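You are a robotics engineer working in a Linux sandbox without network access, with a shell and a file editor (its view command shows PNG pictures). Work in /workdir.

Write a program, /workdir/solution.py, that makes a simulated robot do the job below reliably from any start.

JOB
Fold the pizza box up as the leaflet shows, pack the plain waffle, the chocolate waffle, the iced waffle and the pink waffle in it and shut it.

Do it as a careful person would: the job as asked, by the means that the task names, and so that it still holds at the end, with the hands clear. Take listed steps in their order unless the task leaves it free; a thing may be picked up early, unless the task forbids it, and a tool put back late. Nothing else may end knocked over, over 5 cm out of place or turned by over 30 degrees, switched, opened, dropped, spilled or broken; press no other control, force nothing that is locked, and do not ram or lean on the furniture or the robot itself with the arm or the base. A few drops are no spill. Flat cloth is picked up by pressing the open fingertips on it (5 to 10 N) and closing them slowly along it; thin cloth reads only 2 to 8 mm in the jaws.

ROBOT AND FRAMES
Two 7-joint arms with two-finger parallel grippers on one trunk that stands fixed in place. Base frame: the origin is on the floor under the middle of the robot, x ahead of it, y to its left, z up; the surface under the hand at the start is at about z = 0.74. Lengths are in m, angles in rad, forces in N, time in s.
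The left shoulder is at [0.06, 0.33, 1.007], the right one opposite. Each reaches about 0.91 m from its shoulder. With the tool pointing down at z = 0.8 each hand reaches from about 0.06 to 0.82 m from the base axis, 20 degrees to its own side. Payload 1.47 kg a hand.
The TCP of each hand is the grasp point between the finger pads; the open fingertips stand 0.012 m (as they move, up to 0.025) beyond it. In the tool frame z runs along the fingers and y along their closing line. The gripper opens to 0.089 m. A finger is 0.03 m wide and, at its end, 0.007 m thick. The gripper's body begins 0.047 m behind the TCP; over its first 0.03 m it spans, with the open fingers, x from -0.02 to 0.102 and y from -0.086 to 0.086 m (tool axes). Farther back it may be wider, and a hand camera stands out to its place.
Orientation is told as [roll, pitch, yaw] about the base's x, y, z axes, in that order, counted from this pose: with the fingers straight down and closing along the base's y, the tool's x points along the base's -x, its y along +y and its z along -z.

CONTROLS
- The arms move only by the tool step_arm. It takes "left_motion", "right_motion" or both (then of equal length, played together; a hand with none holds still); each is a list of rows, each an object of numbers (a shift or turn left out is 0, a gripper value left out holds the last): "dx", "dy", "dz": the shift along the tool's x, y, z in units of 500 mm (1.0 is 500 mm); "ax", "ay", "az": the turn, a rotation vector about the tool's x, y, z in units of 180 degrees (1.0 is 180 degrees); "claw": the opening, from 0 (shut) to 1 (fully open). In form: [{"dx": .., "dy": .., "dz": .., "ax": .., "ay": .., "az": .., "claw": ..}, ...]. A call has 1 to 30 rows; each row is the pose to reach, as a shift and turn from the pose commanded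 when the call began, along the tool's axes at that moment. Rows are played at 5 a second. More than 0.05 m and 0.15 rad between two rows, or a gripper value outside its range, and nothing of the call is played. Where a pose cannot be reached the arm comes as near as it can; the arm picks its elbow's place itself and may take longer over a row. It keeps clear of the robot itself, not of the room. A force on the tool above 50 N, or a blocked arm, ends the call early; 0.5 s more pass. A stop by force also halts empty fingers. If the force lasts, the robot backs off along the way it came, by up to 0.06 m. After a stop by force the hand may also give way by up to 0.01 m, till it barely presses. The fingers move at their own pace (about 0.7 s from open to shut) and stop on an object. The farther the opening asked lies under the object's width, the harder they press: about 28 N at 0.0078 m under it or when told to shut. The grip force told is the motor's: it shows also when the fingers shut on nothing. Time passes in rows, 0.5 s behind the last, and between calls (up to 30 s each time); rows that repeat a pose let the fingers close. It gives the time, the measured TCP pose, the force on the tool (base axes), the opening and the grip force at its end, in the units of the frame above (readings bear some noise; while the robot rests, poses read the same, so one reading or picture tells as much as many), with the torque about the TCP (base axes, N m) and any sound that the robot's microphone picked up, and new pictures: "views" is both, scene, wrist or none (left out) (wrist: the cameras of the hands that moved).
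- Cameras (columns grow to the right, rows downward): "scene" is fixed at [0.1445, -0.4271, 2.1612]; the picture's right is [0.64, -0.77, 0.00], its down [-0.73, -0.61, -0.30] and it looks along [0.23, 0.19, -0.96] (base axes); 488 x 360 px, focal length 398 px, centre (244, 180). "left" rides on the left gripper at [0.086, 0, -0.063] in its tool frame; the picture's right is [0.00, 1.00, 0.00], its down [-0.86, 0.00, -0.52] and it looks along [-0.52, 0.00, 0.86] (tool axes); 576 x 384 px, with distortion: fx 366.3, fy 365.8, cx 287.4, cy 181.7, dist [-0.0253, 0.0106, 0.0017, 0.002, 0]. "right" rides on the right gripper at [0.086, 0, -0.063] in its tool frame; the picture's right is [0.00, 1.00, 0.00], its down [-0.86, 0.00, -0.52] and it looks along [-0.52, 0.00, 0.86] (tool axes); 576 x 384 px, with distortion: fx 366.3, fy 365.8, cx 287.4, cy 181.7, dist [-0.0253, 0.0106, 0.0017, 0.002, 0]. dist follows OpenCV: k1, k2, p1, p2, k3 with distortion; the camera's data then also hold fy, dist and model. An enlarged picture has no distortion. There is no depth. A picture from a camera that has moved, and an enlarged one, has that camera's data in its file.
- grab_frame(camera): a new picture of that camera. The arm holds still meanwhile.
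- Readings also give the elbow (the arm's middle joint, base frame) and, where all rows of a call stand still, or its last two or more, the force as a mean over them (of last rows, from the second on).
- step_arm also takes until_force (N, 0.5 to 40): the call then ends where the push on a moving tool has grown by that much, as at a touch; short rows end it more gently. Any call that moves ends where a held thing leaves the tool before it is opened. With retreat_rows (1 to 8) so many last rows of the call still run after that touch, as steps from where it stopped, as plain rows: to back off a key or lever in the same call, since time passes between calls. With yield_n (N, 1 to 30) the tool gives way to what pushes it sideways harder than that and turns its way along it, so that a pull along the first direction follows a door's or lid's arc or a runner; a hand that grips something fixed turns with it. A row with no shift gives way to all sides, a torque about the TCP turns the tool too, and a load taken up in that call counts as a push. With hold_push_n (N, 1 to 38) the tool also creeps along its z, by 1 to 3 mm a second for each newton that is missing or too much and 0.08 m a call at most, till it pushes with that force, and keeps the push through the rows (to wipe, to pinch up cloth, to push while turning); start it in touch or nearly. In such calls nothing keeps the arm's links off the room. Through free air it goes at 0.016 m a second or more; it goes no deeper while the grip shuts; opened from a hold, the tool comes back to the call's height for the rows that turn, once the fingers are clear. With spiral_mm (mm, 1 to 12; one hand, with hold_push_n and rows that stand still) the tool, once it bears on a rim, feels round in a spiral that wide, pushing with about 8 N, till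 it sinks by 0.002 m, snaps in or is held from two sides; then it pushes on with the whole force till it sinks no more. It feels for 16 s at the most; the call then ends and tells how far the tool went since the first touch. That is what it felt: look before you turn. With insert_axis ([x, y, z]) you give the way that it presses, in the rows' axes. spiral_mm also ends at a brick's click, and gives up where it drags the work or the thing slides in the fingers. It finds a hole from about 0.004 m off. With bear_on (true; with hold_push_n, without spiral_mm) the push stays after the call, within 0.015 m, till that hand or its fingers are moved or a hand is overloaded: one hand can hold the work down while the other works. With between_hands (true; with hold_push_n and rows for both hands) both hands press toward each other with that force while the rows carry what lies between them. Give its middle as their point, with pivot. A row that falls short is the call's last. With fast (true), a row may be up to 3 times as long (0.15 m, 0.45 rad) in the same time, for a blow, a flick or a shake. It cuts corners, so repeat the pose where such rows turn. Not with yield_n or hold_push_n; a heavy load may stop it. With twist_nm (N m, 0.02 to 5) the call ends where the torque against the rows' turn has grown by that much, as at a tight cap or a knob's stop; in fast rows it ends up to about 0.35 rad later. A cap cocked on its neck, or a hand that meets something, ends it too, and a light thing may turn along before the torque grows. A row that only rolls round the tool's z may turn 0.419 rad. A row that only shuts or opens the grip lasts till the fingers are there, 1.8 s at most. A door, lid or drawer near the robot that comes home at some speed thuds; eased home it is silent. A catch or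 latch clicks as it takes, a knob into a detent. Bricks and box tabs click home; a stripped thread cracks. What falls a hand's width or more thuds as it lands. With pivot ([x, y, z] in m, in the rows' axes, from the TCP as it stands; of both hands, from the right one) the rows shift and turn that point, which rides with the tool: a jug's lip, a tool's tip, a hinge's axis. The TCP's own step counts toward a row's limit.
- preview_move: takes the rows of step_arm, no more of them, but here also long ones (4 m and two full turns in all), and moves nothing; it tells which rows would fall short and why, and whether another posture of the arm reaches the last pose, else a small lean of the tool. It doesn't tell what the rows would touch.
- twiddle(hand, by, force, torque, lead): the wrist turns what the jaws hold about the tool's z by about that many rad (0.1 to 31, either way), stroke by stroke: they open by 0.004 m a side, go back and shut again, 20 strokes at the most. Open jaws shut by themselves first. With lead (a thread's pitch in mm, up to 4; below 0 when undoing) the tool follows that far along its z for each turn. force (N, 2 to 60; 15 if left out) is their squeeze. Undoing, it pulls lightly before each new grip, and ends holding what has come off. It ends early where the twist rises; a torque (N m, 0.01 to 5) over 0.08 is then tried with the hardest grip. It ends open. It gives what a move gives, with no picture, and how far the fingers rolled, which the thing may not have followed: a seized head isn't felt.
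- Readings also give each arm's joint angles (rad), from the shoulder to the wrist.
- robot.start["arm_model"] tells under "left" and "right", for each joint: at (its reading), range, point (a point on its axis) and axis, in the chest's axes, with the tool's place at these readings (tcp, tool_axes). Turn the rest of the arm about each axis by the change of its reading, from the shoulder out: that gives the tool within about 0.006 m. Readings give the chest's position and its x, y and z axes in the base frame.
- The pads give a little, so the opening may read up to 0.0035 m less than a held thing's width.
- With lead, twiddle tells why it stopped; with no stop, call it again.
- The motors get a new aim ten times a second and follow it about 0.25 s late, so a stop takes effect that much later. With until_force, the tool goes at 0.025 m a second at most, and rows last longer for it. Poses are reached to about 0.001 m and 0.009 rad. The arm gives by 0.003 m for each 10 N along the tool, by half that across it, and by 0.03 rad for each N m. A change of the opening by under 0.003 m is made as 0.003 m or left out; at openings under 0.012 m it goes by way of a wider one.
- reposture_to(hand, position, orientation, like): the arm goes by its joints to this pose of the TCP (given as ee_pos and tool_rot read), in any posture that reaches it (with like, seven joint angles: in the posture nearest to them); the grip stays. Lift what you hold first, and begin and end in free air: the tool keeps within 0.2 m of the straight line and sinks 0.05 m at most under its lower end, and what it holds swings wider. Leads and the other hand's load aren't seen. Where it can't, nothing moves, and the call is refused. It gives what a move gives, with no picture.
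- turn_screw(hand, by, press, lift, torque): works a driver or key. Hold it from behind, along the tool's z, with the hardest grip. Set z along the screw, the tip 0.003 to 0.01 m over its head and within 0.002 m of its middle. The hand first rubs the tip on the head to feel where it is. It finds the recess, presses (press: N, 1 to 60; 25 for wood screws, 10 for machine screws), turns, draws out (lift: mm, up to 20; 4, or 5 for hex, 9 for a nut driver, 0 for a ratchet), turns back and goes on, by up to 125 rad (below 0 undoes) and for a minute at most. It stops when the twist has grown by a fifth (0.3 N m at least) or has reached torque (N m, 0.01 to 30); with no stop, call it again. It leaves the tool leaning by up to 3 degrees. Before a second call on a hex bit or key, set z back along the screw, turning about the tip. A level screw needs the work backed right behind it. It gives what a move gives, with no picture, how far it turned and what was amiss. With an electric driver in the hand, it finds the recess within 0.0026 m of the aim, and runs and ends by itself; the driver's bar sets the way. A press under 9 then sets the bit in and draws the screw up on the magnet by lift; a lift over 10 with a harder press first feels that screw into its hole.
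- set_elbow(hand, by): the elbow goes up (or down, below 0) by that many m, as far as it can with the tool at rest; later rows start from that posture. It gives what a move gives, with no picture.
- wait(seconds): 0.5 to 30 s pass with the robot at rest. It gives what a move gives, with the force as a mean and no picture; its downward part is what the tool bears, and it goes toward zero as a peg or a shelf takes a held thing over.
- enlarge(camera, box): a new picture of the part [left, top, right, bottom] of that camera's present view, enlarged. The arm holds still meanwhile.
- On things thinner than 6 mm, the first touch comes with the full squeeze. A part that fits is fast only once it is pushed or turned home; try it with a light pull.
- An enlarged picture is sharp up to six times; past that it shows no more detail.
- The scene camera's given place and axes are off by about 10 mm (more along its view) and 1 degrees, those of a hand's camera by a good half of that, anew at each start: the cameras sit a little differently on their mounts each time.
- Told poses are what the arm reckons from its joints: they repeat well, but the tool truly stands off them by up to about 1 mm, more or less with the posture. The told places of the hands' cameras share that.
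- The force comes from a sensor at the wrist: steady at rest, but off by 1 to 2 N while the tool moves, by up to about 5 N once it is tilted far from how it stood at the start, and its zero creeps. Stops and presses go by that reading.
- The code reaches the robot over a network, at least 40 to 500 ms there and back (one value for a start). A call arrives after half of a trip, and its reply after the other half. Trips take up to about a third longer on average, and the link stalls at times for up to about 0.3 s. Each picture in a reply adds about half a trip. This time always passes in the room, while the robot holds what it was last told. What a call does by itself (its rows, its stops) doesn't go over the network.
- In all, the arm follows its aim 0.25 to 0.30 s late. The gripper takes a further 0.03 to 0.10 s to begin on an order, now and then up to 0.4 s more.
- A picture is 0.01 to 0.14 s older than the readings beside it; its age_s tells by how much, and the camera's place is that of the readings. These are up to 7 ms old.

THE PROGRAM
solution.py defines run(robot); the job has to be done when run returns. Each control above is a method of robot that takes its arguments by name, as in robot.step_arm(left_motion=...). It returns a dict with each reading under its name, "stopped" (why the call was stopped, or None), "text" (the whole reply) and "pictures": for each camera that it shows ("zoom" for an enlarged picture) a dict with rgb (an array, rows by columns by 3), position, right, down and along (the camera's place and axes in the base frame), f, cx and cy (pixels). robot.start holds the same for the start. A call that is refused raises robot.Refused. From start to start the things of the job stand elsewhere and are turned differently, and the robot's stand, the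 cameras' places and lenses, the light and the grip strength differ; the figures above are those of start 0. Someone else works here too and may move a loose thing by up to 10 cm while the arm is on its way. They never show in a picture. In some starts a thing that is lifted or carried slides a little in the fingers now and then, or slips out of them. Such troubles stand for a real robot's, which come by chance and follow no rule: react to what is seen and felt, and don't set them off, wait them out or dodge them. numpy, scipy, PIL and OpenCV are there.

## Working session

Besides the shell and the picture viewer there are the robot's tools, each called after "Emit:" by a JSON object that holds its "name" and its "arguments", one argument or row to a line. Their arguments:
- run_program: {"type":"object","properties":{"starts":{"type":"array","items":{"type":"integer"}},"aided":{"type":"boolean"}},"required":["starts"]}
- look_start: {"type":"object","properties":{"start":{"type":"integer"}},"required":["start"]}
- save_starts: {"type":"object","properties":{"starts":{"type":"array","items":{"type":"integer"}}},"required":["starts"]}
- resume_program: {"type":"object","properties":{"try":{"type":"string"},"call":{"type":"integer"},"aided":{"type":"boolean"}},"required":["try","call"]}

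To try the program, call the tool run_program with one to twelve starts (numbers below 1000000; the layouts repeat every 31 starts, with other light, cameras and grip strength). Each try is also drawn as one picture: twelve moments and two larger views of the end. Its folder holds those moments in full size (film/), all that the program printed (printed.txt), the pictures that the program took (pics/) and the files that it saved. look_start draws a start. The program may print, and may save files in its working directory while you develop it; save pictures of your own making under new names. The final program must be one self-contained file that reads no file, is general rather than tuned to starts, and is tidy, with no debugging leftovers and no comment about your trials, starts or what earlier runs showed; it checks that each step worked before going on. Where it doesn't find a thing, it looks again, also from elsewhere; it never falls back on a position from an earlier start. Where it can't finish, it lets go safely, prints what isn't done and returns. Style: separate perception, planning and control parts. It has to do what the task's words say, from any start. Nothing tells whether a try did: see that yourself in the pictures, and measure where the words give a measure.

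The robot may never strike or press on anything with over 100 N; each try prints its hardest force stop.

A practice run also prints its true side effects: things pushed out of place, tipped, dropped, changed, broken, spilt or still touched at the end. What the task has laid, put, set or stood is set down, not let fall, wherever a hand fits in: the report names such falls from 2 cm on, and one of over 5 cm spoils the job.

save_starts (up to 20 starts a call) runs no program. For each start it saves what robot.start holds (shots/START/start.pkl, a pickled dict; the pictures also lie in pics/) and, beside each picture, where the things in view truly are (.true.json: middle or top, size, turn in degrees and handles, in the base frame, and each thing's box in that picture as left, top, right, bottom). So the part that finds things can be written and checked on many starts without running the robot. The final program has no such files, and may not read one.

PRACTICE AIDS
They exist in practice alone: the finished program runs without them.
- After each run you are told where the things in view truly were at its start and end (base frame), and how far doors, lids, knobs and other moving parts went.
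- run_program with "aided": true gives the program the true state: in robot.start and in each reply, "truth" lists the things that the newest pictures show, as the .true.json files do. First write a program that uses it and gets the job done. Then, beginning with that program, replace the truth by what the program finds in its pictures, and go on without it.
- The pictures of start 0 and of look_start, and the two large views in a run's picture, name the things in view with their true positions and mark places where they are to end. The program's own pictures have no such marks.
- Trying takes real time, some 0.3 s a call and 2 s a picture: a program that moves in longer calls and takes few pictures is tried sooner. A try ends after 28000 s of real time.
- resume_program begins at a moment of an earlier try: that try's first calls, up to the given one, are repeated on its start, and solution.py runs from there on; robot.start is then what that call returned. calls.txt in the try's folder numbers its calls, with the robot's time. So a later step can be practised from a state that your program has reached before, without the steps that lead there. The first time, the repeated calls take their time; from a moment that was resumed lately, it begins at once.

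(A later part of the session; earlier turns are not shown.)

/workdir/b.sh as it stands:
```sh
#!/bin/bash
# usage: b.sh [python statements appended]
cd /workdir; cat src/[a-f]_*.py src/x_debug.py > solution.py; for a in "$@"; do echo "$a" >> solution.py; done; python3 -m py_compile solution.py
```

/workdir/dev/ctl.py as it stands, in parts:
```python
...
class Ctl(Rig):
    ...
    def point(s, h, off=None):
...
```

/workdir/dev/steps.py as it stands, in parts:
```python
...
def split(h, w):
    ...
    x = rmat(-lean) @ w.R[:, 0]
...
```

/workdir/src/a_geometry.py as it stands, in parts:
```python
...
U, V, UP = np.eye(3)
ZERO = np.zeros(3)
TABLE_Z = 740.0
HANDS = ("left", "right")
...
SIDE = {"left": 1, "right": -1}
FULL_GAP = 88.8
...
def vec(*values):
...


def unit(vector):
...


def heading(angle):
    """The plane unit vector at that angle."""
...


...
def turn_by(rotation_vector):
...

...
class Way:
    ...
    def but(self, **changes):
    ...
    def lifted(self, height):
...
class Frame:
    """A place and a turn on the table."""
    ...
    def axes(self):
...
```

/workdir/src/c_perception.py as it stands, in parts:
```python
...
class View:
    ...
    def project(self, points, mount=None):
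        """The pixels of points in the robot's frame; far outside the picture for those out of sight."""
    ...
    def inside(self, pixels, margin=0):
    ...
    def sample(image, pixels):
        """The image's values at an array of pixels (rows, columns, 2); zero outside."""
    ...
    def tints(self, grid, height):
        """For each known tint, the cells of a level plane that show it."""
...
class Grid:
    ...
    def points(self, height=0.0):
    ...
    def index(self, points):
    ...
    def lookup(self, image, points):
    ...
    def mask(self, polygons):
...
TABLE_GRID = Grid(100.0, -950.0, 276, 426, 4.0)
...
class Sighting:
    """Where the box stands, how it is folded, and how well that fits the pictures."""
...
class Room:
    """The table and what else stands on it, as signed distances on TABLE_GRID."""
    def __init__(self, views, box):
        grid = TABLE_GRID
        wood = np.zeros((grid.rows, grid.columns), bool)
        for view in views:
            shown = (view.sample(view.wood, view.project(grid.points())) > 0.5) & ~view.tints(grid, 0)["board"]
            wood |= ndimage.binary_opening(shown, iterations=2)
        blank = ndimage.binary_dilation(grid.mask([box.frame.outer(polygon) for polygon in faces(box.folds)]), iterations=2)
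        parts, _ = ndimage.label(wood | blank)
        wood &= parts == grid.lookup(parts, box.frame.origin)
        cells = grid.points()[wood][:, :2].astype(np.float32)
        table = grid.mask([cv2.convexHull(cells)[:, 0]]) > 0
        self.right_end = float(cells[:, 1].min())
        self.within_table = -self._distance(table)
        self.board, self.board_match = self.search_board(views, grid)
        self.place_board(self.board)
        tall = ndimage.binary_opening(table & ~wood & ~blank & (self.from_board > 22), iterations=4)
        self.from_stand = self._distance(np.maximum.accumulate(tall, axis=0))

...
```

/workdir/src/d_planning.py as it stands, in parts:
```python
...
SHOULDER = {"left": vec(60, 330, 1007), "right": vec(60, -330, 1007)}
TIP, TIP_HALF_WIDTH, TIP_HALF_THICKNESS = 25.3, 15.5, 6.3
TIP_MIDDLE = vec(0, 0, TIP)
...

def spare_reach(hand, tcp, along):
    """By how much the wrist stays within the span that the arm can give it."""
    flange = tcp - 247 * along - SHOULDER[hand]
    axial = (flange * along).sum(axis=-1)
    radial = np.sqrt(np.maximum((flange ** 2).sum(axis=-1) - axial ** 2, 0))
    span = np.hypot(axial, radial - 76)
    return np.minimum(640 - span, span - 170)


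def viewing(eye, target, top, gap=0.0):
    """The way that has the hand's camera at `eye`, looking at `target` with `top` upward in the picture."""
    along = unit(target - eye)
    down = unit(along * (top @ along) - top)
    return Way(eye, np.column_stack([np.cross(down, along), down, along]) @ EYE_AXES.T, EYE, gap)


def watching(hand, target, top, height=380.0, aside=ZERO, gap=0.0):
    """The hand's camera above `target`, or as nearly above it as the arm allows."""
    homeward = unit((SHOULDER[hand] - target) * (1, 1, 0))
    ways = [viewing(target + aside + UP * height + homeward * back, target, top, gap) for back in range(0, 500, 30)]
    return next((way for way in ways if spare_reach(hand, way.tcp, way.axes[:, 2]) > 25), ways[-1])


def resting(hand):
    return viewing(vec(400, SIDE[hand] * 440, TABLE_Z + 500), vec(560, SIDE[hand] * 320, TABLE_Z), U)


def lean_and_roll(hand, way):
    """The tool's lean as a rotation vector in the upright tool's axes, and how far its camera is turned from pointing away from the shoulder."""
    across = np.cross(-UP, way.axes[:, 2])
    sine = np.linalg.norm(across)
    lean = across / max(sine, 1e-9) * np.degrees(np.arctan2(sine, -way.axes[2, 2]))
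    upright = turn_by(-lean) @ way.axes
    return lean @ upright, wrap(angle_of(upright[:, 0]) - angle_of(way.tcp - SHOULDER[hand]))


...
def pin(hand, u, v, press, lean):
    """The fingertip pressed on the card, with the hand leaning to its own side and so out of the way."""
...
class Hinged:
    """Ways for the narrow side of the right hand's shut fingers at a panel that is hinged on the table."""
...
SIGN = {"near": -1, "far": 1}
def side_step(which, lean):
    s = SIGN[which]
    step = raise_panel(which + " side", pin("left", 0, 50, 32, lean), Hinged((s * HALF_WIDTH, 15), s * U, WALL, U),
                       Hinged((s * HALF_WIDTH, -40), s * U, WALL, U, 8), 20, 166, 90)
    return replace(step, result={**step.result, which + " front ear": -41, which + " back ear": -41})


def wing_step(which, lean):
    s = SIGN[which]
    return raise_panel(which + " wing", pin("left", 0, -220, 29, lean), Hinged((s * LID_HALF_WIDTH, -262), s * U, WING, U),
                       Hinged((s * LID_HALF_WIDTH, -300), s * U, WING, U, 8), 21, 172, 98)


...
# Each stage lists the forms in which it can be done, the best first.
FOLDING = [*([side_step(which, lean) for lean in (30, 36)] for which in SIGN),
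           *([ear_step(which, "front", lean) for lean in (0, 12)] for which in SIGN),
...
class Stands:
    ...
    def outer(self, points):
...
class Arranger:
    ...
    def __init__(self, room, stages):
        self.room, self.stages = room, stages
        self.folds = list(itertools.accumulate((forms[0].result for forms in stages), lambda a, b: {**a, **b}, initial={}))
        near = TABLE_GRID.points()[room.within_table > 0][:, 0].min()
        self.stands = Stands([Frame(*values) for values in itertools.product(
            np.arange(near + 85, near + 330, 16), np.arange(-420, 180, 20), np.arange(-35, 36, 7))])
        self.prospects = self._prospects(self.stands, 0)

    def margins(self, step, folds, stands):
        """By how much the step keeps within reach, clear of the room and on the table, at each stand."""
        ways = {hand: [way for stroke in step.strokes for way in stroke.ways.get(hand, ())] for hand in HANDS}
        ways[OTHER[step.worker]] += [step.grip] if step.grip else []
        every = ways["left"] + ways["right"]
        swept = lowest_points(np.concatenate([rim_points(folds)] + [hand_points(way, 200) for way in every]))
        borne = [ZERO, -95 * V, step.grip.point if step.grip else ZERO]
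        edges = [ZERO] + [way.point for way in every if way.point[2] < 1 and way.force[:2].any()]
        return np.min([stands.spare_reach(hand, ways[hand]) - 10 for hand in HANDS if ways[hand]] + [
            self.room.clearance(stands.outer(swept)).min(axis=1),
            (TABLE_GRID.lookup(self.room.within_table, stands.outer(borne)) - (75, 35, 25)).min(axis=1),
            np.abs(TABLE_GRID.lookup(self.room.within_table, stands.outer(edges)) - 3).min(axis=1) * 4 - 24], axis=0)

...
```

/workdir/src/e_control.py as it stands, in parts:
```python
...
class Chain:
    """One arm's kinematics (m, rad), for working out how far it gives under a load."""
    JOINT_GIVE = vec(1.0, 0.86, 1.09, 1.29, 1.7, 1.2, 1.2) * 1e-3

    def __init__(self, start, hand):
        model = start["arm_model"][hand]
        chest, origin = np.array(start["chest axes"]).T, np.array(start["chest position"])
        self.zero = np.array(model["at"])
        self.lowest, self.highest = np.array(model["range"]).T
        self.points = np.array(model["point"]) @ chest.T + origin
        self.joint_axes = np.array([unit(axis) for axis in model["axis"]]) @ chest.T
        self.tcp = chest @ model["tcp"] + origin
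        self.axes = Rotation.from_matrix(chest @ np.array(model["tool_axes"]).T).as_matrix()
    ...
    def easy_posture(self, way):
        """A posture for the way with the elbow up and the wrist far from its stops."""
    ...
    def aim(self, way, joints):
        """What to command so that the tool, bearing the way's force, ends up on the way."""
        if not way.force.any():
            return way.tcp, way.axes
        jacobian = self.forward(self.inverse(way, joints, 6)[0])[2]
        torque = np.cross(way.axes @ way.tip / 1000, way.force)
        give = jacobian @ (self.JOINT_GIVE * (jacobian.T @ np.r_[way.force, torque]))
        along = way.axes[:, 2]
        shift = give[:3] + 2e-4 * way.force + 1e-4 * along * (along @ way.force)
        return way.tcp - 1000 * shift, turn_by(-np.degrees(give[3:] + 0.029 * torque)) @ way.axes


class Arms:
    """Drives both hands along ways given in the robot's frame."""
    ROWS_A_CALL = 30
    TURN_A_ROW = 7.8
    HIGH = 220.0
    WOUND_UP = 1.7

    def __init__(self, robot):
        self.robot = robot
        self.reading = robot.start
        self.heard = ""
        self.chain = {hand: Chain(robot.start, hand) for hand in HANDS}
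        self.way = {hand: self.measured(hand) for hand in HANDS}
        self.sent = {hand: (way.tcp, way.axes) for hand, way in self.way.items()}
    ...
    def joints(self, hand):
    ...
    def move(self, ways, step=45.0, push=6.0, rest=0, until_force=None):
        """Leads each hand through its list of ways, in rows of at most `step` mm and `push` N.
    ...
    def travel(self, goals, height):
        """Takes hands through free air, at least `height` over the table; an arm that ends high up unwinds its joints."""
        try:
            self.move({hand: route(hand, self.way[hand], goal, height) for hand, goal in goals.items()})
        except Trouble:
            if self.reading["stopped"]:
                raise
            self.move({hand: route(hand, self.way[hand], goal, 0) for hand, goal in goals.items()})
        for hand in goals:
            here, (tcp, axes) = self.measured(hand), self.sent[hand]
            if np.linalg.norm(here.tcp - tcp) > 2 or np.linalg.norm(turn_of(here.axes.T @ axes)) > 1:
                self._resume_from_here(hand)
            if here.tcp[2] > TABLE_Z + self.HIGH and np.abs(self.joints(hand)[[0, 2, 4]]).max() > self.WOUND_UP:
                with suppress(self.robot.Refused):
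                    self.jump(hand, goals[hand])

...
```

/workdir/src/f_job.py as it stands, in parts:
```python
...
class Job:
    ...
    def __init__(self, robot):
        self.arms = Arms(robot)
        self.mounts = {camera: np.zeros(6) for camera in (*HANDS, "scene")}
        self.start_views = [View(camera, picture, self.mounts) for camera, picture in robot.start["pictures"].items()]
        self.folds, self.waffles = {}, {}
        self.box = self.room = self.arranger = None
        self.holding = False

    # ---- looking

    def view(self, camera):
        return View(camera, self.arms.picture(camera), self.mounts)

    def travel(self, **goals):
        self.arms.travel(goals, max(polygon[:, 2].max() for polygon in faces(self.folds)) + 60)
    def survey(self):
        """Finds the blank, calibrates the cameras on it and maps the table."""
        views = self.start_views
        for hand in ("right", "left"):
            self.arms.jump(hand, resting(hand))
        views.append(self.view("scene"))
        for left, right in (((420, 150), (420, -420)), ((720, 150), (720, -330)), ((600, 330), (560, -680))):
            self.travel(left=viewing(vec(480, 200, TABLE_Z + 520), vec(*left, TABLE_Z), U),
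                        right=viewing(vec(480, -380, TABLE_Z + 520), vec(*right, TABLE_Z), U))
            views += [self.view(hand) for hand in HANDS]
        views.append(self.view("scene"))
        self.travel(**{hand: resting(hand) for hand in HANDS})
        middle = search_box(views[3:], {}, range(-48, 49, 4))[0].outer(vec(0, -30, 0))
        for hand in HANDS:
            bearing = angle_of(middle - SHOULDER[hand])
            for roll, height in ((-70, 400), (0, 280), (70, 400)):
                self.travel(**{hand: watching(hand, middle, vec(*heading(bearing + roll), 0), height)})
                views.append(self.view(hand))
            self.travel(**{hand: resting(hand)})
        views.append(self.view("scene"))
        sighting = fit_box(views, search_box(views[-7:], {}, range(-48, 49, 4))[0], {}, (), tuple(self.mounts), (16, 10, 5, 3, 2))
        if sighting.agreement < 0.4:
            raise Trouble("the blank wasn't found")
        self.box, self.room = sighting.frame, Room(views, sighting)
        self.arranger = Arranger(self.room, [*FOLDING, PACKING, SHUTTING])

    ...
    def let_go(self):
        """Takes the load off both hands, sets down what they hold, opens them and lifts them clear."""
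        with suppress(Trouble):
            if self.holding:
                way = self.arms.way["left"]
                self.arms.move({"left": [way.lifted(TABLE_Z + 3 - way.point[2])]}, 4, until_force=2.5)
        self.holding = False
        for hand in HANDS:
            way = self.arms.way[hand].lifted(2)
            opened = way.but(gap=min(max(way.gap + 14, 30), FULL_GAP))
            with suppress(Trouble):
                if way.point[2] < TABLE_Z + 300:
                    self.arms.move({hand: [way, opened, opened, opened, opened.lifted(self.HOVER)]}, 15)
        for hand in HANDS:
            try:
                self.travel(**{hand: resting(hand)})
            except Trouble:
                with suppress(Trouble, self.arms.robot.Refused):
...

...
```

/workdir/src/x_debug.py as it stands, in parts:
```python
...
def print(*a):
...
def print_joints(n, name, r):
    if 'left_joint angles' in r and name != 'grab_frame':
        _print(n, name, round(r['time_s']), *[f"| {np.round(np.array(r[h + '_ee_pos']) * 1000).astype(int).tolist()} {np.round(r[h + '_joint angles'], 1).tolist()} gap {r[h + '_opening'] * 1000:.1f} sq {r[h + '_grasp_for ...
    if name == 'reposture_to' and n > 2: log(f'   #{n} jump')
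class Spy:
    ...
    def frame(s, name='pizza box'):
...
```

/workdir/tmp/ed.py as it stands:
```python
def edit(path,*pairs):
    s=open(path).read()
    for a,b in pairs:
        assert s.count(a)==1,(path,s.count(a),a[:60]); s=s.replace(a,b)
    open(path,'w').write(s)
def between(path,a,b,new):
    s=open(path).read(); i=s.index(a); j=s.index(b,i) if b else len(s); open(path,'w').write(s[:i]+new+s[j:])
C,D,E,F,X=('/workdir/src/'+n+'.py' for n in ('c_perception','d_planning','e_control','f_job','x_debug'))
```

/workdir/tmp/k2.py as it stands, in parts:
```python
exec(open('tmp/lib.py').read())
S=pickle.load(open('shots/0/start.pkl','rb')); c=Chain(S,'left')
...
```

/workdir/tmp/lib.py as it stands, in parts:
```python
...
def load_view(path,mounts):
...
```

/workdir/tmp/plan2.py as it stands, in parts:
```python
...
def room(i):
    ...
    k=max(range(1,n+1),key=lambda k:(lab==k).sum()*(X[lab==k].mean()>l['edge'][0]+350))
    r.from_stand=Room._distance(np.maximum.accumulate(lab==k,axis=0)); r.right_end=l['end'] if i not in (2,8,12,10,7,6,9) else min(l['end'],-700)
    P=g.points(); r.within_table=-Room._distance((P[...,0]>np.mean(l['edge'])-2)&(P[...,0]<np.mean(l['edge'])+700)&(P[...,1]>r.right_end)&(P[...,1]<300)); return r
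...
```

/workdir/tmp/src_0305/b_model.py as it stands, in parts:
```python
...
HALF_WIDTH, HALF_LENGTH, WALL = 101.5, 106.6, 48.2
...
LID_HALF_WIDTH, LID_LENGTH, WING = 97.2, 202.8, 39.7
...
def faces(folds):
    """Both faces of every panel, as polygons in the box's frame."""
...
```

View /workdir/tmp/a.png

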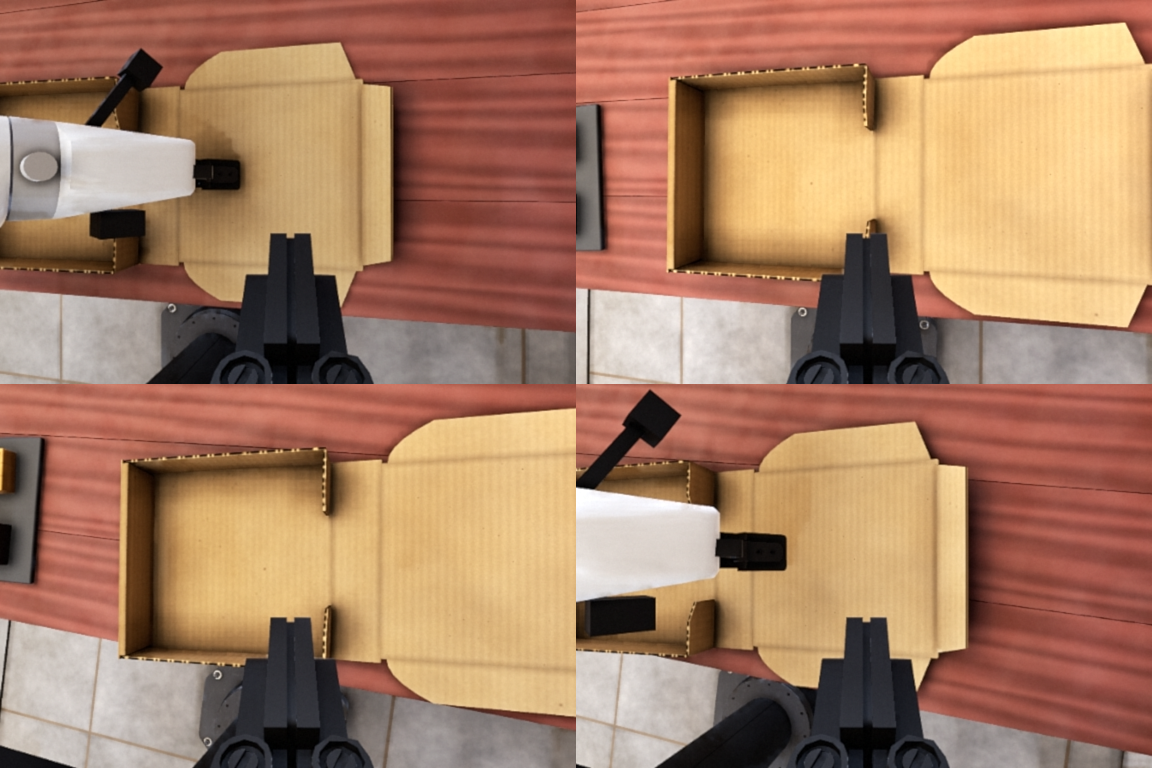

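```bash
cd /workdir; cat > tmp/r2.py <<'E'
exec(open('tmp/lib.py').read())
ims=[]
for run in sys.argv[1:]:
    st=pickle.load(open(f'runs/{run}/state_0.pkl','rb')); M=st['mounts']
    fs=sorted(glob.glob(f'runs/{run}/pics/*.json')); vs=[load_view(f[:-5],M) for f in fs]
    k=[i for i,v in enumerate(vs) if v.camera=='scene']; print([f.split('/')[-1][:-5] for f in fs[:19]]); vs=vs[:18]
    old=st['room']['within_table']; g=TABLE_GRID
    def edge(w): return [float(g.x+g.cell*(np.argmax(w[:,g.index(vec(0,y))[1].astype(int)]>0)-.5)) for y in (-500,-300,-100,100)]
    r=Room(vs,Sighting(Frame(*st['box']),{},1,0)); print(run,edge(old),edge(r.within_table),r.right_end,st['room']['right_end'])
    for v in vs:
        xs=np.arange(200,520,.5); o=[]
        for y in (-500,-300,-100,100):
            P=np.stack([xs,0*xs+y,0*xs+TABLE_Z],-1)[None]; px=v.project(P); w=v.sample(v.wood,px)[0]>.5; i=np.argmax(ndimage.binary_opening(w,iterations=10))
            o.append(xs[i] if i>10 and v.inside(px[0,i-10]) else np.nan)
        print('  ',v.camera,np.round(v.told_place),o)
E
python3 - <<'E'
exec(open('/workdir/tmp/ed.py').read())
edit(C,('''            wood |= ndimage.binary_opening(shown, iterations=2)
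''','''            ahead = grid.points()[..., 0]
            may_be_table_front = (view.told_place[0] < ahead) & (ahead < 470)
            wood |= ndimage.binary_opening(shown, iterations=2) & ~may_be_table_front
'''))
E
python3 tmp/r2.py 067_start21 067_start9
```

```text
['000_left', '000_right', '000_scene', '004_scene', '006_left', '007_right', '010_left', '011_right', '013_left', '014_right', '015_scene', '019_left', '021_left', '025_left', '029_right', '032_right', '034_right', '037_scene', '040_right']
067_start21 [370.0, 366.0, 366.0, 366.0] [370.0, 370.0, 370.0, 370.0] -794.0 -794.0
   left [ 325.  340. 1116.] [nan, nan, nan, np.float64(368.5)]
   right [ 303.  -46. 1122.] [nan, nan, nan, np.float64(368.5)]
   scene [ 385.  -89. 1850.] [np.float64(374.0), nan, nan, np.float64(374.0)]
   scene [ 385.  -89. 1850.] [np.float64(374.0), nan, nan, np.float64(374.0)]
   left [ 481.  200. 1260.] [nan, nan, nan, np.float64(373.0)]
   right [ 481. -381. 1260.] [np.float64(372.0), nan, nan, nan]
   left [ 481.  200. 1260.] [nan, nan, nan, nan]
   right [ 481. -380. 1261.] [nan, nan, nan, nan]
   left [ 480.  200. 1260.] [nan, nan, nan, np.float64(370.0)]
   right [ 480. -381. 1261.] [np.float64(372.5), nan, nan, nan]
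   scene [ 385.  -89. 1850.] [np.float64(374.0), nan, nan, np.float64(374.0)]
   left [ 501. -144. 1141.] [nan, nan, nan, np.float64(371.5)]
   left [ 500. -143. 1021.] [nan, nan, nan, nan]
   left [ 501. -144. 1141.] [nan, nan, nan, np.float64(372.0)]
   right [ 500. -144. 1142.] [nan, nan, nan, np.float64(464.0)]
   right [ 501. -144. 1021.] [nan, nan, nan, nan]
   right [ 500. -145. 1141.] [nan, nan, nan, nan]
   scene [ 385.  -89. 1850.] [np.float64(374.0), nan, nan, np.float64(374.0)]
['000_left', '000_right', '000_scene', '004_scene', '006_left', '007_right', '009_left', '010_right', '013_left', '014_right', '015_scene', '019_left', '021_left', '025_left', '029_right', '032_right', '036_right', '038_scene', '041_right']
067_start9 [414.0, 414.0, 414.0, 414.0] [418.0, 418.0, 418.0, 418.0] -942.0 -942.0
   left [ 475.  227. 1037.] [nan, nan, nan, nan]
   right [ 316. -227. 1145.] [np.float64(414.5), np.float64(414.5), np.float64(415.0), nan]
   scene [ 430.   13. 1783.] [np.float64(451.0), np.float64(420.5), np.float64(421.5), np.float64(421.0)]
   scene [ 430.   13. 1783.] [np.float64(421.5), np.float64(420.5), np.float64(421.5), np.float64(421.0)]
   left [ 480.  200. 1261.] [nan, nan, np.float64(422.0), np.float64(423.0)]
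   right [ 480. -380. 1261.] [np.float64(421.5), np.float64(422.0), np.float64(422.5), nan]
   left [ 479.  200. 1260.] [nan, nan, nan, np.float64(485.0)]
   right [ 480. -380. 1261.] [nan, nan, nan, nan]
   left [ 480.  201. 1260.] [nan, nan, nan, np.float64(422.0)]
   right [ 479. -379. 1261.] [np.float64(422.0), nan, nan, nan]
   scene [ 430.   13. 1783.] [np.float64(421.5), np.float64(420.5), np.float64(421.5), np.float64(421.0)]
   left [ 537. -192. 1141.] [nan, np.float64(421.0), np.float64(421.5), nan]
   left [ 617. -280. 1020.] [nan, np.float64(422.0), nan, nan]
   left [ 536. -191. 1141.] [nan, nan, np.float64(421.0), nan]
   right [ 618. -280. 1141.] [np.float64(423.0), np.float64(421.5), nan, nan]
   right [ 617. -279. 1020.] [nan, nan, nan, nan]
   right [ 618. -280. 1141.] [nan, np.float64(421.0), np.float64(421.5), nan]
   scene [ 430.   13. 1783.] [np.float64(421.5), np.float64(420.5), np.float64(421.5), np.float64(421.0)]
```

```bash
cd /workdir; python3 - <<'E'
exec(open('/workdir/tmp/ed.py').read())
between(C,'        wood = np.zeros((grid.rows','        table = grid.mask','''        ahead = grid.points()[..., 0]
        wood, top = np.zeros((2, *ahead.shape), bool)
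        for view in views:
            shown = (view.sample(view.wood, view.project(grid.points())) > 0.5) & ~view.tints(grid, 0)["board"]
            shown = ndimage.binary_opening(shown, iterations=2)
            may_be_table_front = (view.told_place[0] < ahead) & (ahead < 470)
            wood, top = wood | shown, top | shown & ~may_be_table_front
        blank = ndimage.binary_dilation(grid.mask([box.frame.outer(polygon) for polygon in faces(box.folds)]), iterations=2)
        parts, _ = ndimage.label(wood | blank)
        wood &= parts == grid.lookup(parts, box.frame.origin)
        cells = grid.points()[wood & top][:, :2].astype(np.float32)
''')
between(D,'def spare_reach','def viewing','''def wrist_span(hand, tcp, along):
    """How far the wrist is from the shoulder."""
    flange = tcp - 247 * along - SHOULDER[hand]
    axial = (flange * along).sum(axis=-1)
    radial = np.sqrt(np.maximum((flange ** 2).sum(axis=-1) - axial ** 2, 0))
    return np.hypot(axial, radial - 76)


def spare_reach(hand, tcp, along):
    """By how much the wrist stays within the span that the arm can give it."""
    span = wrist_span(hand, tcp, along)
    return np.minimum(640 - span, span - 180)


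''')
between(D,'def watching','def lean_and_roll','''def watching(hand, target, top, height=380.0, aside=ZERO, gap=0.0):
    """The hand's camera above `target`, or as nearly above it as the arm is at ease."""
    outward = unit((target - SHOULDER[hand]) * (1, 1, 0))
    ways = [viewing(target + aside + UP * height + outward * shift, target, top, gap) for shift in sorted(range(-480, 240, 30), key=abs)]
    spans = np.array([wrist_span(hand, way.tcp, way.axes[:, 2]) for way in ways])
    return ways[int(np.argmin(np.abs(spans - np.clip(spans, EASY_SPAN[hand], 615))))]


def resting(hand):
    return watching(hand, vec(500, SIDE[hand] * 440, TABLE_Z), U, 450)


''')
edit(D,('TIP, TIP_HALF_WIDTH','EASY_SPAN = {"left": 470, "right": 300}\nTIP, TIP_HALF_WIDTH'),
('stands.outer(edges)) - 3).min(axis=1) * 4 - 24]','stands.outer(edges)) - 6).min(axis=1) * 4 - 42]'),
('pin("left", 0, 50, 32, lean), Hinged((s * HALF_WIDTH, 15), s * U','pin("left", 0, 50, 30, lean), Hinged((s * HALF_WIDTH, 28 + 6 * s), s * U'),
('pin("left", 0, -220, 29, lean), Hinged((s * LID_HALF_WIDTH, -262)','pin("left", 0, -220, 28, lean), Hinged((s * LID_HALF_WIDTH, -244 + 8 * s)'),
('for lean in (30, 36)] for which in SIGN','for lean in (36, 30)] for which in SIGN'))
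edit(E,('''        shift = give[:3] + 2e-4 * way.force + 1e-4 * along * (along @ way.force)
        return way.tcp - 1000 * shift, turn_by(-np.degrees(give[3:] + 0.029 * torque)) @ way.axes''',
'''        shift = 1000 * give[:3] + 0.2 * way.force + 0.1 * along * (along @ way.force)
        share = min(1.0, self.GREATEST_GIVE / np.linalg.norm(shift))
        return way.tcp - share * shift, turn_by(-share * np.degrees(give[3:] + 0.029 * torque)) @ way.axes'''),
('''1.2, 1.2) * 1e-3
''','''1.2, 1.2) * 1e-3
    GREATEST_GIVE = 38.0
'''),
('''ends up on the way."""''','''ends up on the way.

        An aim that lies too far off would count as a blocked arm, so a stretched arm presses a little less.
        """'''),
('''np.abs(self.joints(hand)[[0, 2, 4]]).max() > self.WOUND_UP''','''np.any(np.abs(self.joints(hand)[[0, 2, 4]]) > self.WOUND_UP)'''),
('WOUND_UP = 1.7','WOUND_UP = (1.7, 1.1, 1.7)'))
edit(F,('''        self.holding = False
        for hand in HANDS:
            way = self.arms.way[hand].lifted(2)
            opened = way.but(gap=min(max(way.gap + 14, 30), FULL_GAP))
            with suppress(Trouble):
                if way.point[2] < TABLE_Z + 300:
                    self.arms.move({hand: [way, opened, opened, opened, opened.lifted(self.HOVER)]}, 15)
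''','''        self.holding = False
        for hand in HANDS:
            way = self.arms.way[hand]
            opened = way.lifted(0 if way.gap else 12).but(gap=min(max(way.gap + 10, 30), FULL_GAP))
            with suppress(Trouble):
                if way.point[2] < TABLE_Z + 250:
                    self.arms.move({hand: [way.lifted(0), opened.but(gap=way.gap), opened, opened, opened, opened.lifted(self.HOVER)]}, 15)
'''),
('''                self.travel(**{hand: watching(hand, middle, vec(*heading(bearing + roll), 0), height)})
                views''','''                with suppress(Trouble):
                    self.travel(**{hand: watching(hand, middle, vec(*heading(bearing + roll), 0), height)})
                views'''))
edit(X,("sq {r[h + '_grasp_force']}\"","sq {r[h + '_grasp_force']} F {np.round(r[h + '_ft_force']).astype(int).tolist()}\""))
E
python3 tmp/col2.py | grep 'side\|wing'; python3 tmp/r2.py 067_start21 067_start9 067_start6| grep ^067; python3 - <<'E'
exec(open('/workdir/tmp/lib.py').read())
S=pickle.load(open('shots/0/start.pkl','rb'))
for h in HANDS:
    c=Chain(S,h)
    for w in [resting(h)]+[watching(h,vec(*p,TABLE_Z),U,330) for p in ((350,0),(400,-300),(450,330),(600,200),(850,100),(400,100))]:
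        print(h,w.tcp,w.point,round(wrist_span(h,w.tcp,w.axes[:,2])),c.easy_posture(w))
E
```

```text
near side  | (18, 2, 1) card 59 | (12, 2, 5) card 61
far side  | (10, 2, 4) card 20 | (4, 2, 5) card 25
near wing  | (10, 2, 1) card 28 | (15, 2, 5) card 30 | (17, 2, 5) card 17
far wing  | (2, 2, 3) card 28 | (29, 5, 12) card 30 | (42, 5, 12) card 17
067_start21 [370.0, 366.0, 366.0, 366.0] [370.0, 370.0, 370.0, 370.0] -794.0 -794.0
067_start9 [414.0, 414.0, 414.0, 414.0] [418.0, 418.0, 418.0, 418.0] -942.0 -942.0
067_start6 [414.0, 414.0, 414.0, 414.0] [418.0, 418.0, 418.0, 418.0] -942.0 -942.0
left [ 552.08  463.62 1105.17] [ 616.42  469.1  1190.  ] 488 [-0.46 -0.1   0.13  1.84  0.18  1.15 -0.38]
left [367.03 -67.32 986.47] [ 429.21  -90.14 1070.  ] 486 [ 0.86  0.15  0.24  1.84 -0.46  1.28  1.22]
left [ 358.96 -300.    971.61] [ 400. -300. 1070.] 601 [ 1.27  0.69  0.02  1.16 -0.57  1.19  1.48]
left [ 572.55  330.   1009.03] [ 660.  330. 1070.] 508 [ 0.13  0.14 -0.14  1.75  0.02  1.28 -0.02]
left [622.65 184.33 985.56] [ 687.5   178.94 1070.  ] 487 [ 0.29  0.18  0.    1.85 -0.19  0.87  0.39]
left [808.96 100.   971.61] [ 850.  100. 1070.] 612 [ 0.36  0.8  -0.04  1.07 -0.2   0.76  0.45]
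left [451.96  35.29 994.06] [ 524.24   15.95 1070.  ] 474 [ 0.71  0.07  0.08  1.9  -0.34  1.23  0.88]
right [ 458.96 -440.   1091.61] [ 500. -440. 1190.] 344 [-0.17 -0.62 -0.14  2.43  0.11  0.8  -0.36]
right [308.96   0.   971.61] [ 350.    0. 1070.] 320 [ 0.79 -0.37  0.32  2.5  -0.52  0.8   1.43]
right [ 447.45 -291.96  991.5 ] [ 519.54 -289.45 1070.  ] 342 [ 0.18 -0.43 -0.05  2.44 -0.1   0.94  0.18]
right [398.27 311.99 970.13] [ 434.74  304.17 1070.  ] 603 [ 1.29  0.73 -0.1   1.14 -0.53  1.05  1.46]
right [558.96 200.   971.61] [ 600.  200. 1070.] 595 [ 0.95  0.68 -0.04  1.21 -0.49  0.96  1.15]
right [753.76  70.58 965.67] [ 770.95   56.97 1070.  ] 591 [ 0.81  0.81 -0.38  1.25 -0.21  0.42  0.86]
right [358.96 100.   971.61] [ 400.  100. 1070.] 420 [ 0.82  0.03  0.31  2.1  -0.67  0.88  1.53]
```

```bash
cd /workdir; python3 - <<'E'
exec(open('/workdir/tmp/ed.py').read())
edit(D,('28 + 6 * s)','24)'),('-244 + 8 * s)','-250)'))
E
python3 tmp/col2.py | grep 'side\|wing'; (python3 tmp/plan2.py $(seq 0 15) > tmp/o1.txt 2>&1 &) ; python3 tmp/plan2.py $(seq 16 30) > tmp/o2.txt 2>&1; sleep 15; cat tmp/o1.txt tmp/o2.txt | sed 's/|.*//' | grep -E " (-[0-9]+|[0-5])'* "; ./b.sh
```

```text
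near side  | (18, 1, 2) card 59 | (11, 2, 5) card 61
far side  | (15, 2, 3) card 20 | (8, 2, 5) card 25
near wing  | (9, 1, 2) card 28 | (15, 2, 5) card 30 | (16, 2, 5) card 17
far wing  | (11, 2, 2) card 28 | (29, 5, 12) card 30 | (42, 5, 12) card 17
6 3s ->(533,-280,-3) 28 28 28 ->(501,-260,35) 10 10 13 13 ->(501,-160,0) 8''' 8 8'' 8'' ->(517,-180,-28) 24 24''''' 2' 
7 3s 51 ->(489,-40,0) 20 45 45 26 45 45 45 45 3 36 45 45 45 
15 3s ->(517,-200,4) 24 29 29 13' 26 29 29 ->(517,-60,0) 26 27 29 29 27 29 ->(517,-20,-21) -4 
22 3s 1 ->(469,-120,14) 29 29 29 29 27 29 21' 29 23 16 29 29 15' 
27 3s ->(505,-400,7) 10 ->(393,-320,28) 28 23 28 16 32 31 ->(361,-160,28) 15 15 15 ->(457,-160,-7) 17 39 17 3' 
```

Emit:
{"name": "run_program", "arguments": {
  "starts": [0,6,9,21],
  "aided": true
}}

```text
start 0: the program ran to its end; ended at 662 s after 294 calls; force stops 0; side effects: none; picture: runs/068_start0/film.png
truly, at the start (base frame, m): pizza box middle [0.458, -0.267, 0.741], turned 155.0 degrees; plain waffle middle [0.629, 0.235, 0.757], turned 160.0 degrees; pizza box inside top [0.458, -0.268, 0.743], turned 155.0 degrees; chocolate waffle middle [0.71, 0.2, 0.757], turned 155.0 degrees; iced waffle middle [0.58, 0.12, 0.757], turned 153.0 degrees; pink waffle middle [0.661, 0.085, 0.757], turned 159.0 degrees; pizza box right front ear middle [0.4, -0.094, 0.741], turned to -0.0 degrees (shut 90.0, open 0.0); pizza box front wall middle [0.513, -0.148, 0.741], turned to -0.0 degrees (shut 90.0, open 0.0); pizza box wall top middle [0.525, -0.123, 0.741], turned to 0.0 degrees (shut 90.0, open 0.0); pizza box right side middle [0.344, -0.214, 0.741], turned to 0.0 degrees (shut 90.0, open 0.0); pizza box inner wall middle [0.536, -0.099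, 0.741], turned to 0.0 degrees (shut 90.0, open 0.0); pizza box left front ear middle [0.628, -0.2, 0.741], turned to -0.0 degrees (shut 90.0, open 0.0); pizza box left side middle [0.572, -0.32, 0.741], turned to 0.0 degrees (shut 90.0, open 0.0); pizza box back wall middle [0.403, -0.385, 0.741], turned to -0.0 degrees (shut 90.0, open 0.0); waffle board middle [0.645, 0.16, 0.744], turned 157.0 degrees; pizza box left back ear middle [0.517, -0.438, 0.741], turned to 0.0 degrees (shut 90.0, open 0.0)
truly, at the end (base frame, m): pizza box middle [0.417, -0.162, 0.741], turned -158.0 degrees; plain waffle middle [0.629, 0.235, 0.757], turned 160.0 degrees; pizza box inside top [0.417, -0.163, 0.743], turned -158.0 degrees; chocolate waffle middle [0.71, 0.2, 0.757], turned 155.0 degrees; iced waffle middle [0.58, 0.12, 0.757], turned 153.0 degrees; pink waffle middle [0.661, 0.085, 0.757], turned 159.0 degrees; pizza box right lid wing middle [0.405, -0.446, 0.742], turned to 0.5 degrees (shut 90.0, open 0.0); pizza box lid flap middle [0.554, -0.506, 0.756], turned to 47.1 degrees (shut 90.0, open 0.0); pizza box lid middle [0.511, -0.4, 0.742], turned to 0.1 degrees (shut 90.0, open 0.0); pizza box right back ear middle [0.386, -0.286, 0.765], turned to 87.8 degrees (shut 90.0, open 0.0); pizza box back wall middle [0.465, -0.283, 0.741], turned to 0.0 degrees (shut 90.0, open 0.0); pizza box left back ear middle [0.524, -0.231, 0.765], turned to 88.4 degrees (shut 90.0, open 0.0); pizza box left lid wing middle [0.62, -0.36, 0.742], turned to 0.1 degrees (shut 90.0, open 0.0); pizza box right side middle [0.322, -0.199, 0.766], turned to 90.3 degrees (shut 90.0, open 0.0)
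truly, parts that move: pizza box right front ear turns from 90 (shut) to 0 (open) degrees: -0 at the start, -78.9 to 166.6 on the way, 89.6 at the end; pizza box front wall turns from 90 (shut) to 0 (open) degrees: -0 at the start, -0 to 90.7 on the way, 89.4 at the end; pizza box wall top turns from 90 (shut) to 0 (open) degrees: 0 at the start, 0 to 97.4 on the way, 86.3 at the end; pizza box right side turns from 90 (shut) to 0 (open) degrees: 0 at the start, 0 to 161.8 on the way, 90.3 at the end; pizza box inner wall turns from 90 (shut) to 0 (open) degrees: 0 at the start, 0 to 107.1 on the way, 92.8 at the end; pizza box left front ear turns from 90 (shut) to 0 (open) degrees: -0 at the start, -78.9 to 164 on the way, 89.6 at the end; pizza box left side turns from 90 (shut) to 0 (open) degrees: 0 at the start, 0 to 161.5 on the way, 90.4 at the end; pizza box back wall turns from 90 (shut) to 0 (open) degrees: -0 at the start, -0 to 84.8 on the way, 0 at the end
trying again: a move fell short: stopped in row 13 (left hand): the arm was blocked; the commanded pose is now the measured one
trying again: a move fell short: stopped in row 13 (left hand): the arm was blocked; the commanded pose is now the measured one
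trying again: a move fell short: stopped in row 13 (left hand): the arm was blocked; the commanded pose is now the measured one
trying again: a move fell short: stopped in row 13 (left hand): the arm was blocked; the commanded pose is now the measured one
trying again: a move fell short: stopped in row 13 (left hand): the arm was blocked; the commanded pose is now the measured one
not done: the near wing won't fold

start 6: the program ran to its end; ended at 748 s after 299 calls; force stops 0; side effects: none; picture: runs/068_start6/film.png
truly, at the start (base frame, m): pizza box middle [0.655, -0.243, 0.741], turned 177.0 degrees; plain waffle middle [0.582, 0.041, 0.757], turned -55.0 degrees; pizza box inside top [0.654, -0.245, 0.743], turned 177.0 degrees; chocolate waffle middle [0.535, 0.115, 0.757], turned -60.0 degrees; iced waffle middle [0.688, 0.107, 0.757], turned -62.0 degrees; pink waffle middle [0.641, 0.182, 0.757], turned -56.0 degrees; pizza box right front ear middle [0.537, -0.103, 0.741], turned to -0.0 degrees (shut 90.0, open 0.0); pizza box right side middle [0.529, -0.236, 0.741], turned to 0.0 degrees (shut 90.0, open 0.0); pizza box right back ear middle [0.522, -0.366, 0.741], turned to 0.0 degrees (shut 90.0, open 0.0); pizza box front wall middle [0.662, -0.112, 0.741], turned to -0.0 degrees (shut 90.0, open 0.0); waffle board middle [0.611, 0.111, 0.744], turned -58.0 degrees; pizza box wall top middle [0.664, -0.085, 0.741], turned to 0.0 degrees (shut 90.0, open 0.0); pizza box inner wall middle [0.665, -0.058, 0.741], turned to 0.0 degrees (shut 90.0, open 0.0); pizza box back wall middle [0.647, -0.373, 0.741], turned to -0.0 degrees (shut 90.0, open 0.0); pizza box right lid wing middle [0.524, -0.495, 0.741], turned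 to 0.0 degrees (shut 90.0, open 0.0); pizza box left front ear middle [0.788, -0.118, 0.741], turned to -0.0 degrees (shut 90.0, open 0.0)
truly, at the end (base frame, m): pizza box middle [0.503, -0.159, 0.741], turned -179.0 degrees; plain waffle middle [0.582, 0.041, 0.757], turned -55.0 degrees; pizza box inside top [0.503, -0.161, 0.743], turned -179.0 degrees; chocolate waffle middle [0.535, 0.115, 0.757], turned -60.0 degrees; iced waffle middle [0.687, 0.108, 0.757], turned -62.0 degrees; pink waffle middle [0.641, 0.182, 0.757], turned -56.0 degrees; pizza box lid flap middle [0.509, -0.53, 0.758], turned to 48.2 degrees (shut 90.0, open 0.0); pizza box lid middle [0.507, -0.415, 0.743], turned to -1.8 degrees (shut 90.0, open 0.0); pizza box right lid wing middle [0.391, -0.421, 0.743], turned to -0.2 degrees (shut 90.0, open 0.0); pizza box right back ear middle [0.43, -0.265, 0.765], turned to 88.1 degrees (shut 90.0, open 0.0); pizza box back wall middle [0.505, -0.29, 0.742], turned to 1.9 degrees (shut 90.0, open 0.0); pizza box left lid wing middle [0.623, -0.417, 0.743], turned to 0.0 degrees (shut 90.0, open 0.0); pizza box left back ear middle [0.579, -0.26, 0.765], turned to 92.3 degrees (shut 90.0, open 0.0); pizza box right side middle [0.402, -0.161, 0.766], turned to 90.3 degrees (shut 90.0, open 0.0)
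truly, parts that move: pizza box right front ear turns from 90 (shut) to 0 (open) degrees: -0 at the start, -78.9 to 164.3 on the way, 89.6 at the end; pizza box right side turns from 90 (shut) to 0 (open) degrees: 0 at the start, 0 to 161.7 on the way, 90.3 at the end; pizza box right back ear turns from 90 (shut) to 0 (open) degrees: 0 at the start, -78.9 to 169.3 on the way, 88.1 at the end; pizza box front wall turns from 90 (shut) to 0 (open) degrees: -0 at the start, -0 to 90.6 on the way, 89.4 at the end; pizza box wall top turns from 90 (shut) to 0 (open) degrees: 0 at the start, 0 to 97.3 on the way, 87.1 at the end; pizza box inner wall turns from 90 (shut) to 0 (open) degrees: 0 at the start, 0 to 107.3 on the way, 92 at the end; pizza box back wall turns from 90 (shut) to 0 (open) degrees: -0 at the start, -0.2 to 86.4 on the way, 1.9 at the end; pizza box right lid wing turns from 90 (shut) to 0 (open) degrees: 0 at the start, -0.4 to 0.1 on the way, -0.2 at the end
trying again: the edge of the near side slipped off the finger
trying again: a move fell short: stopped in row 13 (left hand): the arm was blocked; the commanded pose is now the measured one
trying again: a move fell short: stopped in row 13 (left hand): the arm was blocked; the commanded pose is now the measured one
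trying again: a move fell short: stopped in row 13 (left hand): the arm was blocked; the commanded pose is now the measured one
trying again: a move fell short: stopped in row 13 (left hand): the arm was blocked; the commanded pose is now the measured one
trying again: a move fell short: stopped in row 13 (left hand): the arm was blocked; the commanded pose is now the measured one
not done: the near wing won't fold

start 9: the program ran to its end; ended at 585 s after 257 calls; force stops 0; side effects: none; picture: runs/068_start9/film.png
truly, at the start (base frame, m): pizza box middle [0.61, -0.249, 0.741], turned -175.0 degrees; plain waffle middle [0.855, 0.036, 0.757], turned -14.0 degrees; pizza box inside top [0.61, -0.251, 0.743], turned -175.0 degrees; chocolate waffle middle [0.771, 0.062, 0.757], turned -19.0 degrees; iced waffle middle [0.892, 0.156, 0.757], turned -21.0 degrees; pink waffle middle [0.808, 0.182, 0.757], turned -15.0 degrees; pizza box right side middle [0.484, -0.26, 0.741], turned to 0.0 degrees (shut 90.0, open 0.0); pizza box right front ear middle [0.473, -0.128, 0.741], turned to -0.0 degrees (shut 90.0, open 0.0); waffle board middle [0.831, 0.109, 0.744], turned -17.0 degrees; pizza box inner wall middle [0.594, -0.065, 0.741], turned to 0.0 degrees (shut 90.0, open 0.0); pizza box right back ear middle [0.496, -0.39, 0.741], turned to 0.0 degrees (shut 90.0, open 0.0); pizza box wall top middle [0.596, -0.092, 0.741], turned to 0.0 degrees (shut 90.0, open 0.0); pizza box front wall middle [0.598, -0.119, 0.741], turned to -0.0 degrees (shut 90.0, open 0.0); pizza box back wall middle [0.621, -0.38, 0.741], turned to -0.0 degrees (shut 90.0, open 0.0); pizza box left front ear middle [0.723, -0.107, 0.741], turned to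 -0.0 degrees (shut 90.0, open 0.0)
truly, at the end (base frame, m): pizza box middle [0.518, -0.019, 0.742], turned -180.0 degrees; plain waffle middle [0.855, 0.036, 0.757], turned -14.0 degrees; pizza box inside top [0.518, -0.02, 0.743], turned -180.0 degrees; chocolate waffle middle [0.771, 0.062, 0.757], turned -19.0 degrees; iced waffle middle [0.892, 0.156, 0.757], turned -21.0 degrees; pink waffle middle [0.808, 0.182, 0.757], turned -15.0 degrees; pizza box lid flap middle [0.519, -0.396, 0.741], turned to 0.0 degrees (shut 90.0, open 0.0); pizza box right lid wing middle [0.403, -0.278, 0.742], turned to 0.0 degrees (shut 90.0, open 0.0); pizza box lid middle [0.519, -0.275, 0.741], turned to 0.0 degrees (shut 90.0, open 0.0); pizza box left lid wing middle [0.635, -0.278, 0.742], turned to 0.0 degrees (shut 90.0, open 0.0); pizza box right back ear middle [0.399, -0.143, 0.764], turned to -39.0 degrees (shut 90.0, open 0.0)
truly, parts that move: pizza box right side turns from 90 (shut) to 0 (open) degrees: 0 at the start, 0 to 161.7 on the way, 86.8 at the end; pizza box right front ear turns from 90 (shut) to 0 (open) degrees: -0 at the start, -78.9 to 164.7 on the way, 84.7 at the end; pizza box inner wall turns from 90 (shut) to 0 (open) degrees: 0 at the start, 0 to 34.2 on the way, 13 at the end; pizza box right back ear turns from 90 (shut) to 0 (open) degrees: 0 at the start, -78.9 to 0 on the way, -39 at the end; pizza box wall top turns from 90 (shut) to 0 (open) degrees: 0 at the start, 0 to 19.6 on the way, 5.7 at the end; pizza box front wall turns from 90 (shut) to 0 (open) degrees: -0 at the start, -0 to 10.5 on the way, 0.1 at the end; pizza box back wall turns from 90 (shut) to 0 (open) degrees: -0 at the start, -0.1 to 0.3 on the way, -0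 at the end; pizza box left front ear turns from 90 (shut) to 0 (open) degrees: -0 at the start, -78.9 to 164.5 on the way, 84.4 at the end
trying again: a move fell short: stopped in row 13 (left hand): the arm was blocked; the commanded pose is now the measured one
trying again: a move fell short: stopped in row 13 (left hand): the arm was blocked; the commanded pose is now the measured one
trying again: a move fell short: stopped in row 13 (left hand): the arm was blocked; the commanded pose is now the measured one
trying again: the edge of the front wall slipped off the finger
trying again: the edge of the front wall slipped off the finger
trying again: the edge of the front wall slipped off the finger
trying again: the edge of the front wall slipped off the finger
not done: the front wall won't fold

start 21: the program ran to its end; ended at 672 s after 274 calls; force stops 0; side effects: none; picture: runs/068_start21/film.png
truly, at the start (base frame, m): pizza box middle [0.503, -0.113, 0.741], turned 180.0 degrees; plain waffle middle [0.554, 0.261, 0.757], turned 6.0 degrees; pizza box inside top [0.503, -0.115, 0.743], turned 180.0 degrees; chocolate waffle middle [0.466, 0.256, 0.757], turned 1.0 degrees; iced waffle middle [0.547, 0.386, 0.757], turned -1.0 degrees; pink waffle middle [0.459, 0.381, 0.757], turned 5.0 degrees; pizza box right front ear middle [0.378, 0.02, 0.741], turned to -0.0 degrees (shut 90.0, open 0.0); waffle board middle [0.506, 0.321, 0.744], turned 3.0 degrees; pizza box right side middle [0.378, -0.113, 0.741], turned to 0.0 degrees (shut 90.0, open 0.0); pizza box front wall middle [0.503, 0.018, 0.741], turned to -0.0 degrees (shut 90.0, open 0.0); pizza box wall top middle [0.503, 0.045, 0.741], turned to 0.0 degrees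 (shut 90.0, open 0.0); pizza box inner wall middle [0.503, 0.072, 0.741], turned to 0.0 degrees (shut 90.0, open 0.0); pizza box right back ear middle [0.378, -0.243, 0.741], turned to 0.0 degrees (shut 90.0, open 0.0); pizza box back wall middle [0.503, -0.244, 0.741], turned to -0.0 degrees (shut 90.0, open 0.0); pizza box left front ear middle [0.629, 0.02, 0.741], turned to -0.0 degrees (shut 90.0, open 0.0); pizza box left side middle [0.629, -0.113, 0.741], turned to 0.0 degrees (shut 90.0, open 0.0)
truly, at the end (base frame, m): pizza box middle [0.504, -0.06, 0.741], turned -166.0 degrees; plain waffle middle [0.554, 0.261, 0.757], turned 6.0 degrees; pizza box inside top [0.505, -0.061, 0.743], turned -166.0 degrees; chocolate waffle middle [0.466, 0.256, 0.757], turned 1.0 degrees; iced waffle middle [0.547, 0.386, 0.757], turned -1.0 degrees; pink waffle middle [0.459, 0.381, 0.757], turned 5.0 degrees; pizza box lid flap middle [0.597, -0.419, 0.759], turned to 47.6 degrees (shut 90.0, open 0.0); pizza box right lid wing middle [0.457, -0.34, 0.743], turned to 0.4 degrees (shut 90.0, open 0.0); pizza box lid middle [0.568, -0.308, 0.743], turned to -0.1 degrees (shut 90.0, open 0.0); waffle board middle [0.506, 0.321, 0.744], turned 3.0 degrees; pizza box right back ear middle [0.458, -0.179, 0.765], turned to 88.0 degrees (shut 90.0, open 0.0); pizza box back wall middle [0.537, -0.186, 0.742], turned to 0.7 degrees (shut 90.0, open 0.0); pizza box left lid wing middle [0.681, -0.282, 0.743], turned to 0.1 degrees (shut 90.0, open 0.0)
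truly, parts that move: pizza box right front ear turns from 90 (shut) to 0 (open) degrees: -0 at the start, -78.9 to 163.6 on the way, 89.6 at the end; pizza box right side turns from 90 (shut) to 0 (open) degrees: 0 at the start, 0 to 161.9 on the way, 90.3 at the end; pizza box front wall turns from 90 (shut) to 0 (open) degrees: -0 at the start, -0 to 90.9 on the way, 89.4 at the end; pizza box wall top turns from 90 (shut) to 0 (open) degrees: 0 at the start, 0 to 96.7 on the way, 86.8 at the end; pizza box inner wall turns from 90 (shut) to 0 (open) degrees: 0 at the start, 0 to 108.3 on the way, 92.3 at the end; pizza box right back ear turns from 90 (shut) to 0 (open) degrees: 0 at the start, -78.9 to 169.3 on the way, 88 at the end; pizza box back wall turns from 90 (shut) to 0 (open) degrees: -0 at the start, -0 to 86.4 on the way, 0.7 at the end; pizza box left front ear turns from 90 (shut) to 0 (open) degrees: -0 at the start, -78.9 to 166.4 on the way, 89.6 at the end
trying again: a move fell short: stopped in row 13 (left hand): the arm was blocked; the commanded pose is now the measured one
trying again: a move fell short: stopped in row 13 (left hand): the arm was blocked; the commanded pose is now the measured one
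trying again: a move fell short: stopped in row 13 (left hand): the arm was blocked; the commanded pose is now the measured one
trying again: a move fell short: stopped in row 13 (left hand): the arm was blocked; the commanded pose is now the measured one
trying again: a move fell short: stopped in row 13 (left hand): the arm was blocked; the commanded pose is now the measured one
not done: the near wing won't fold
```

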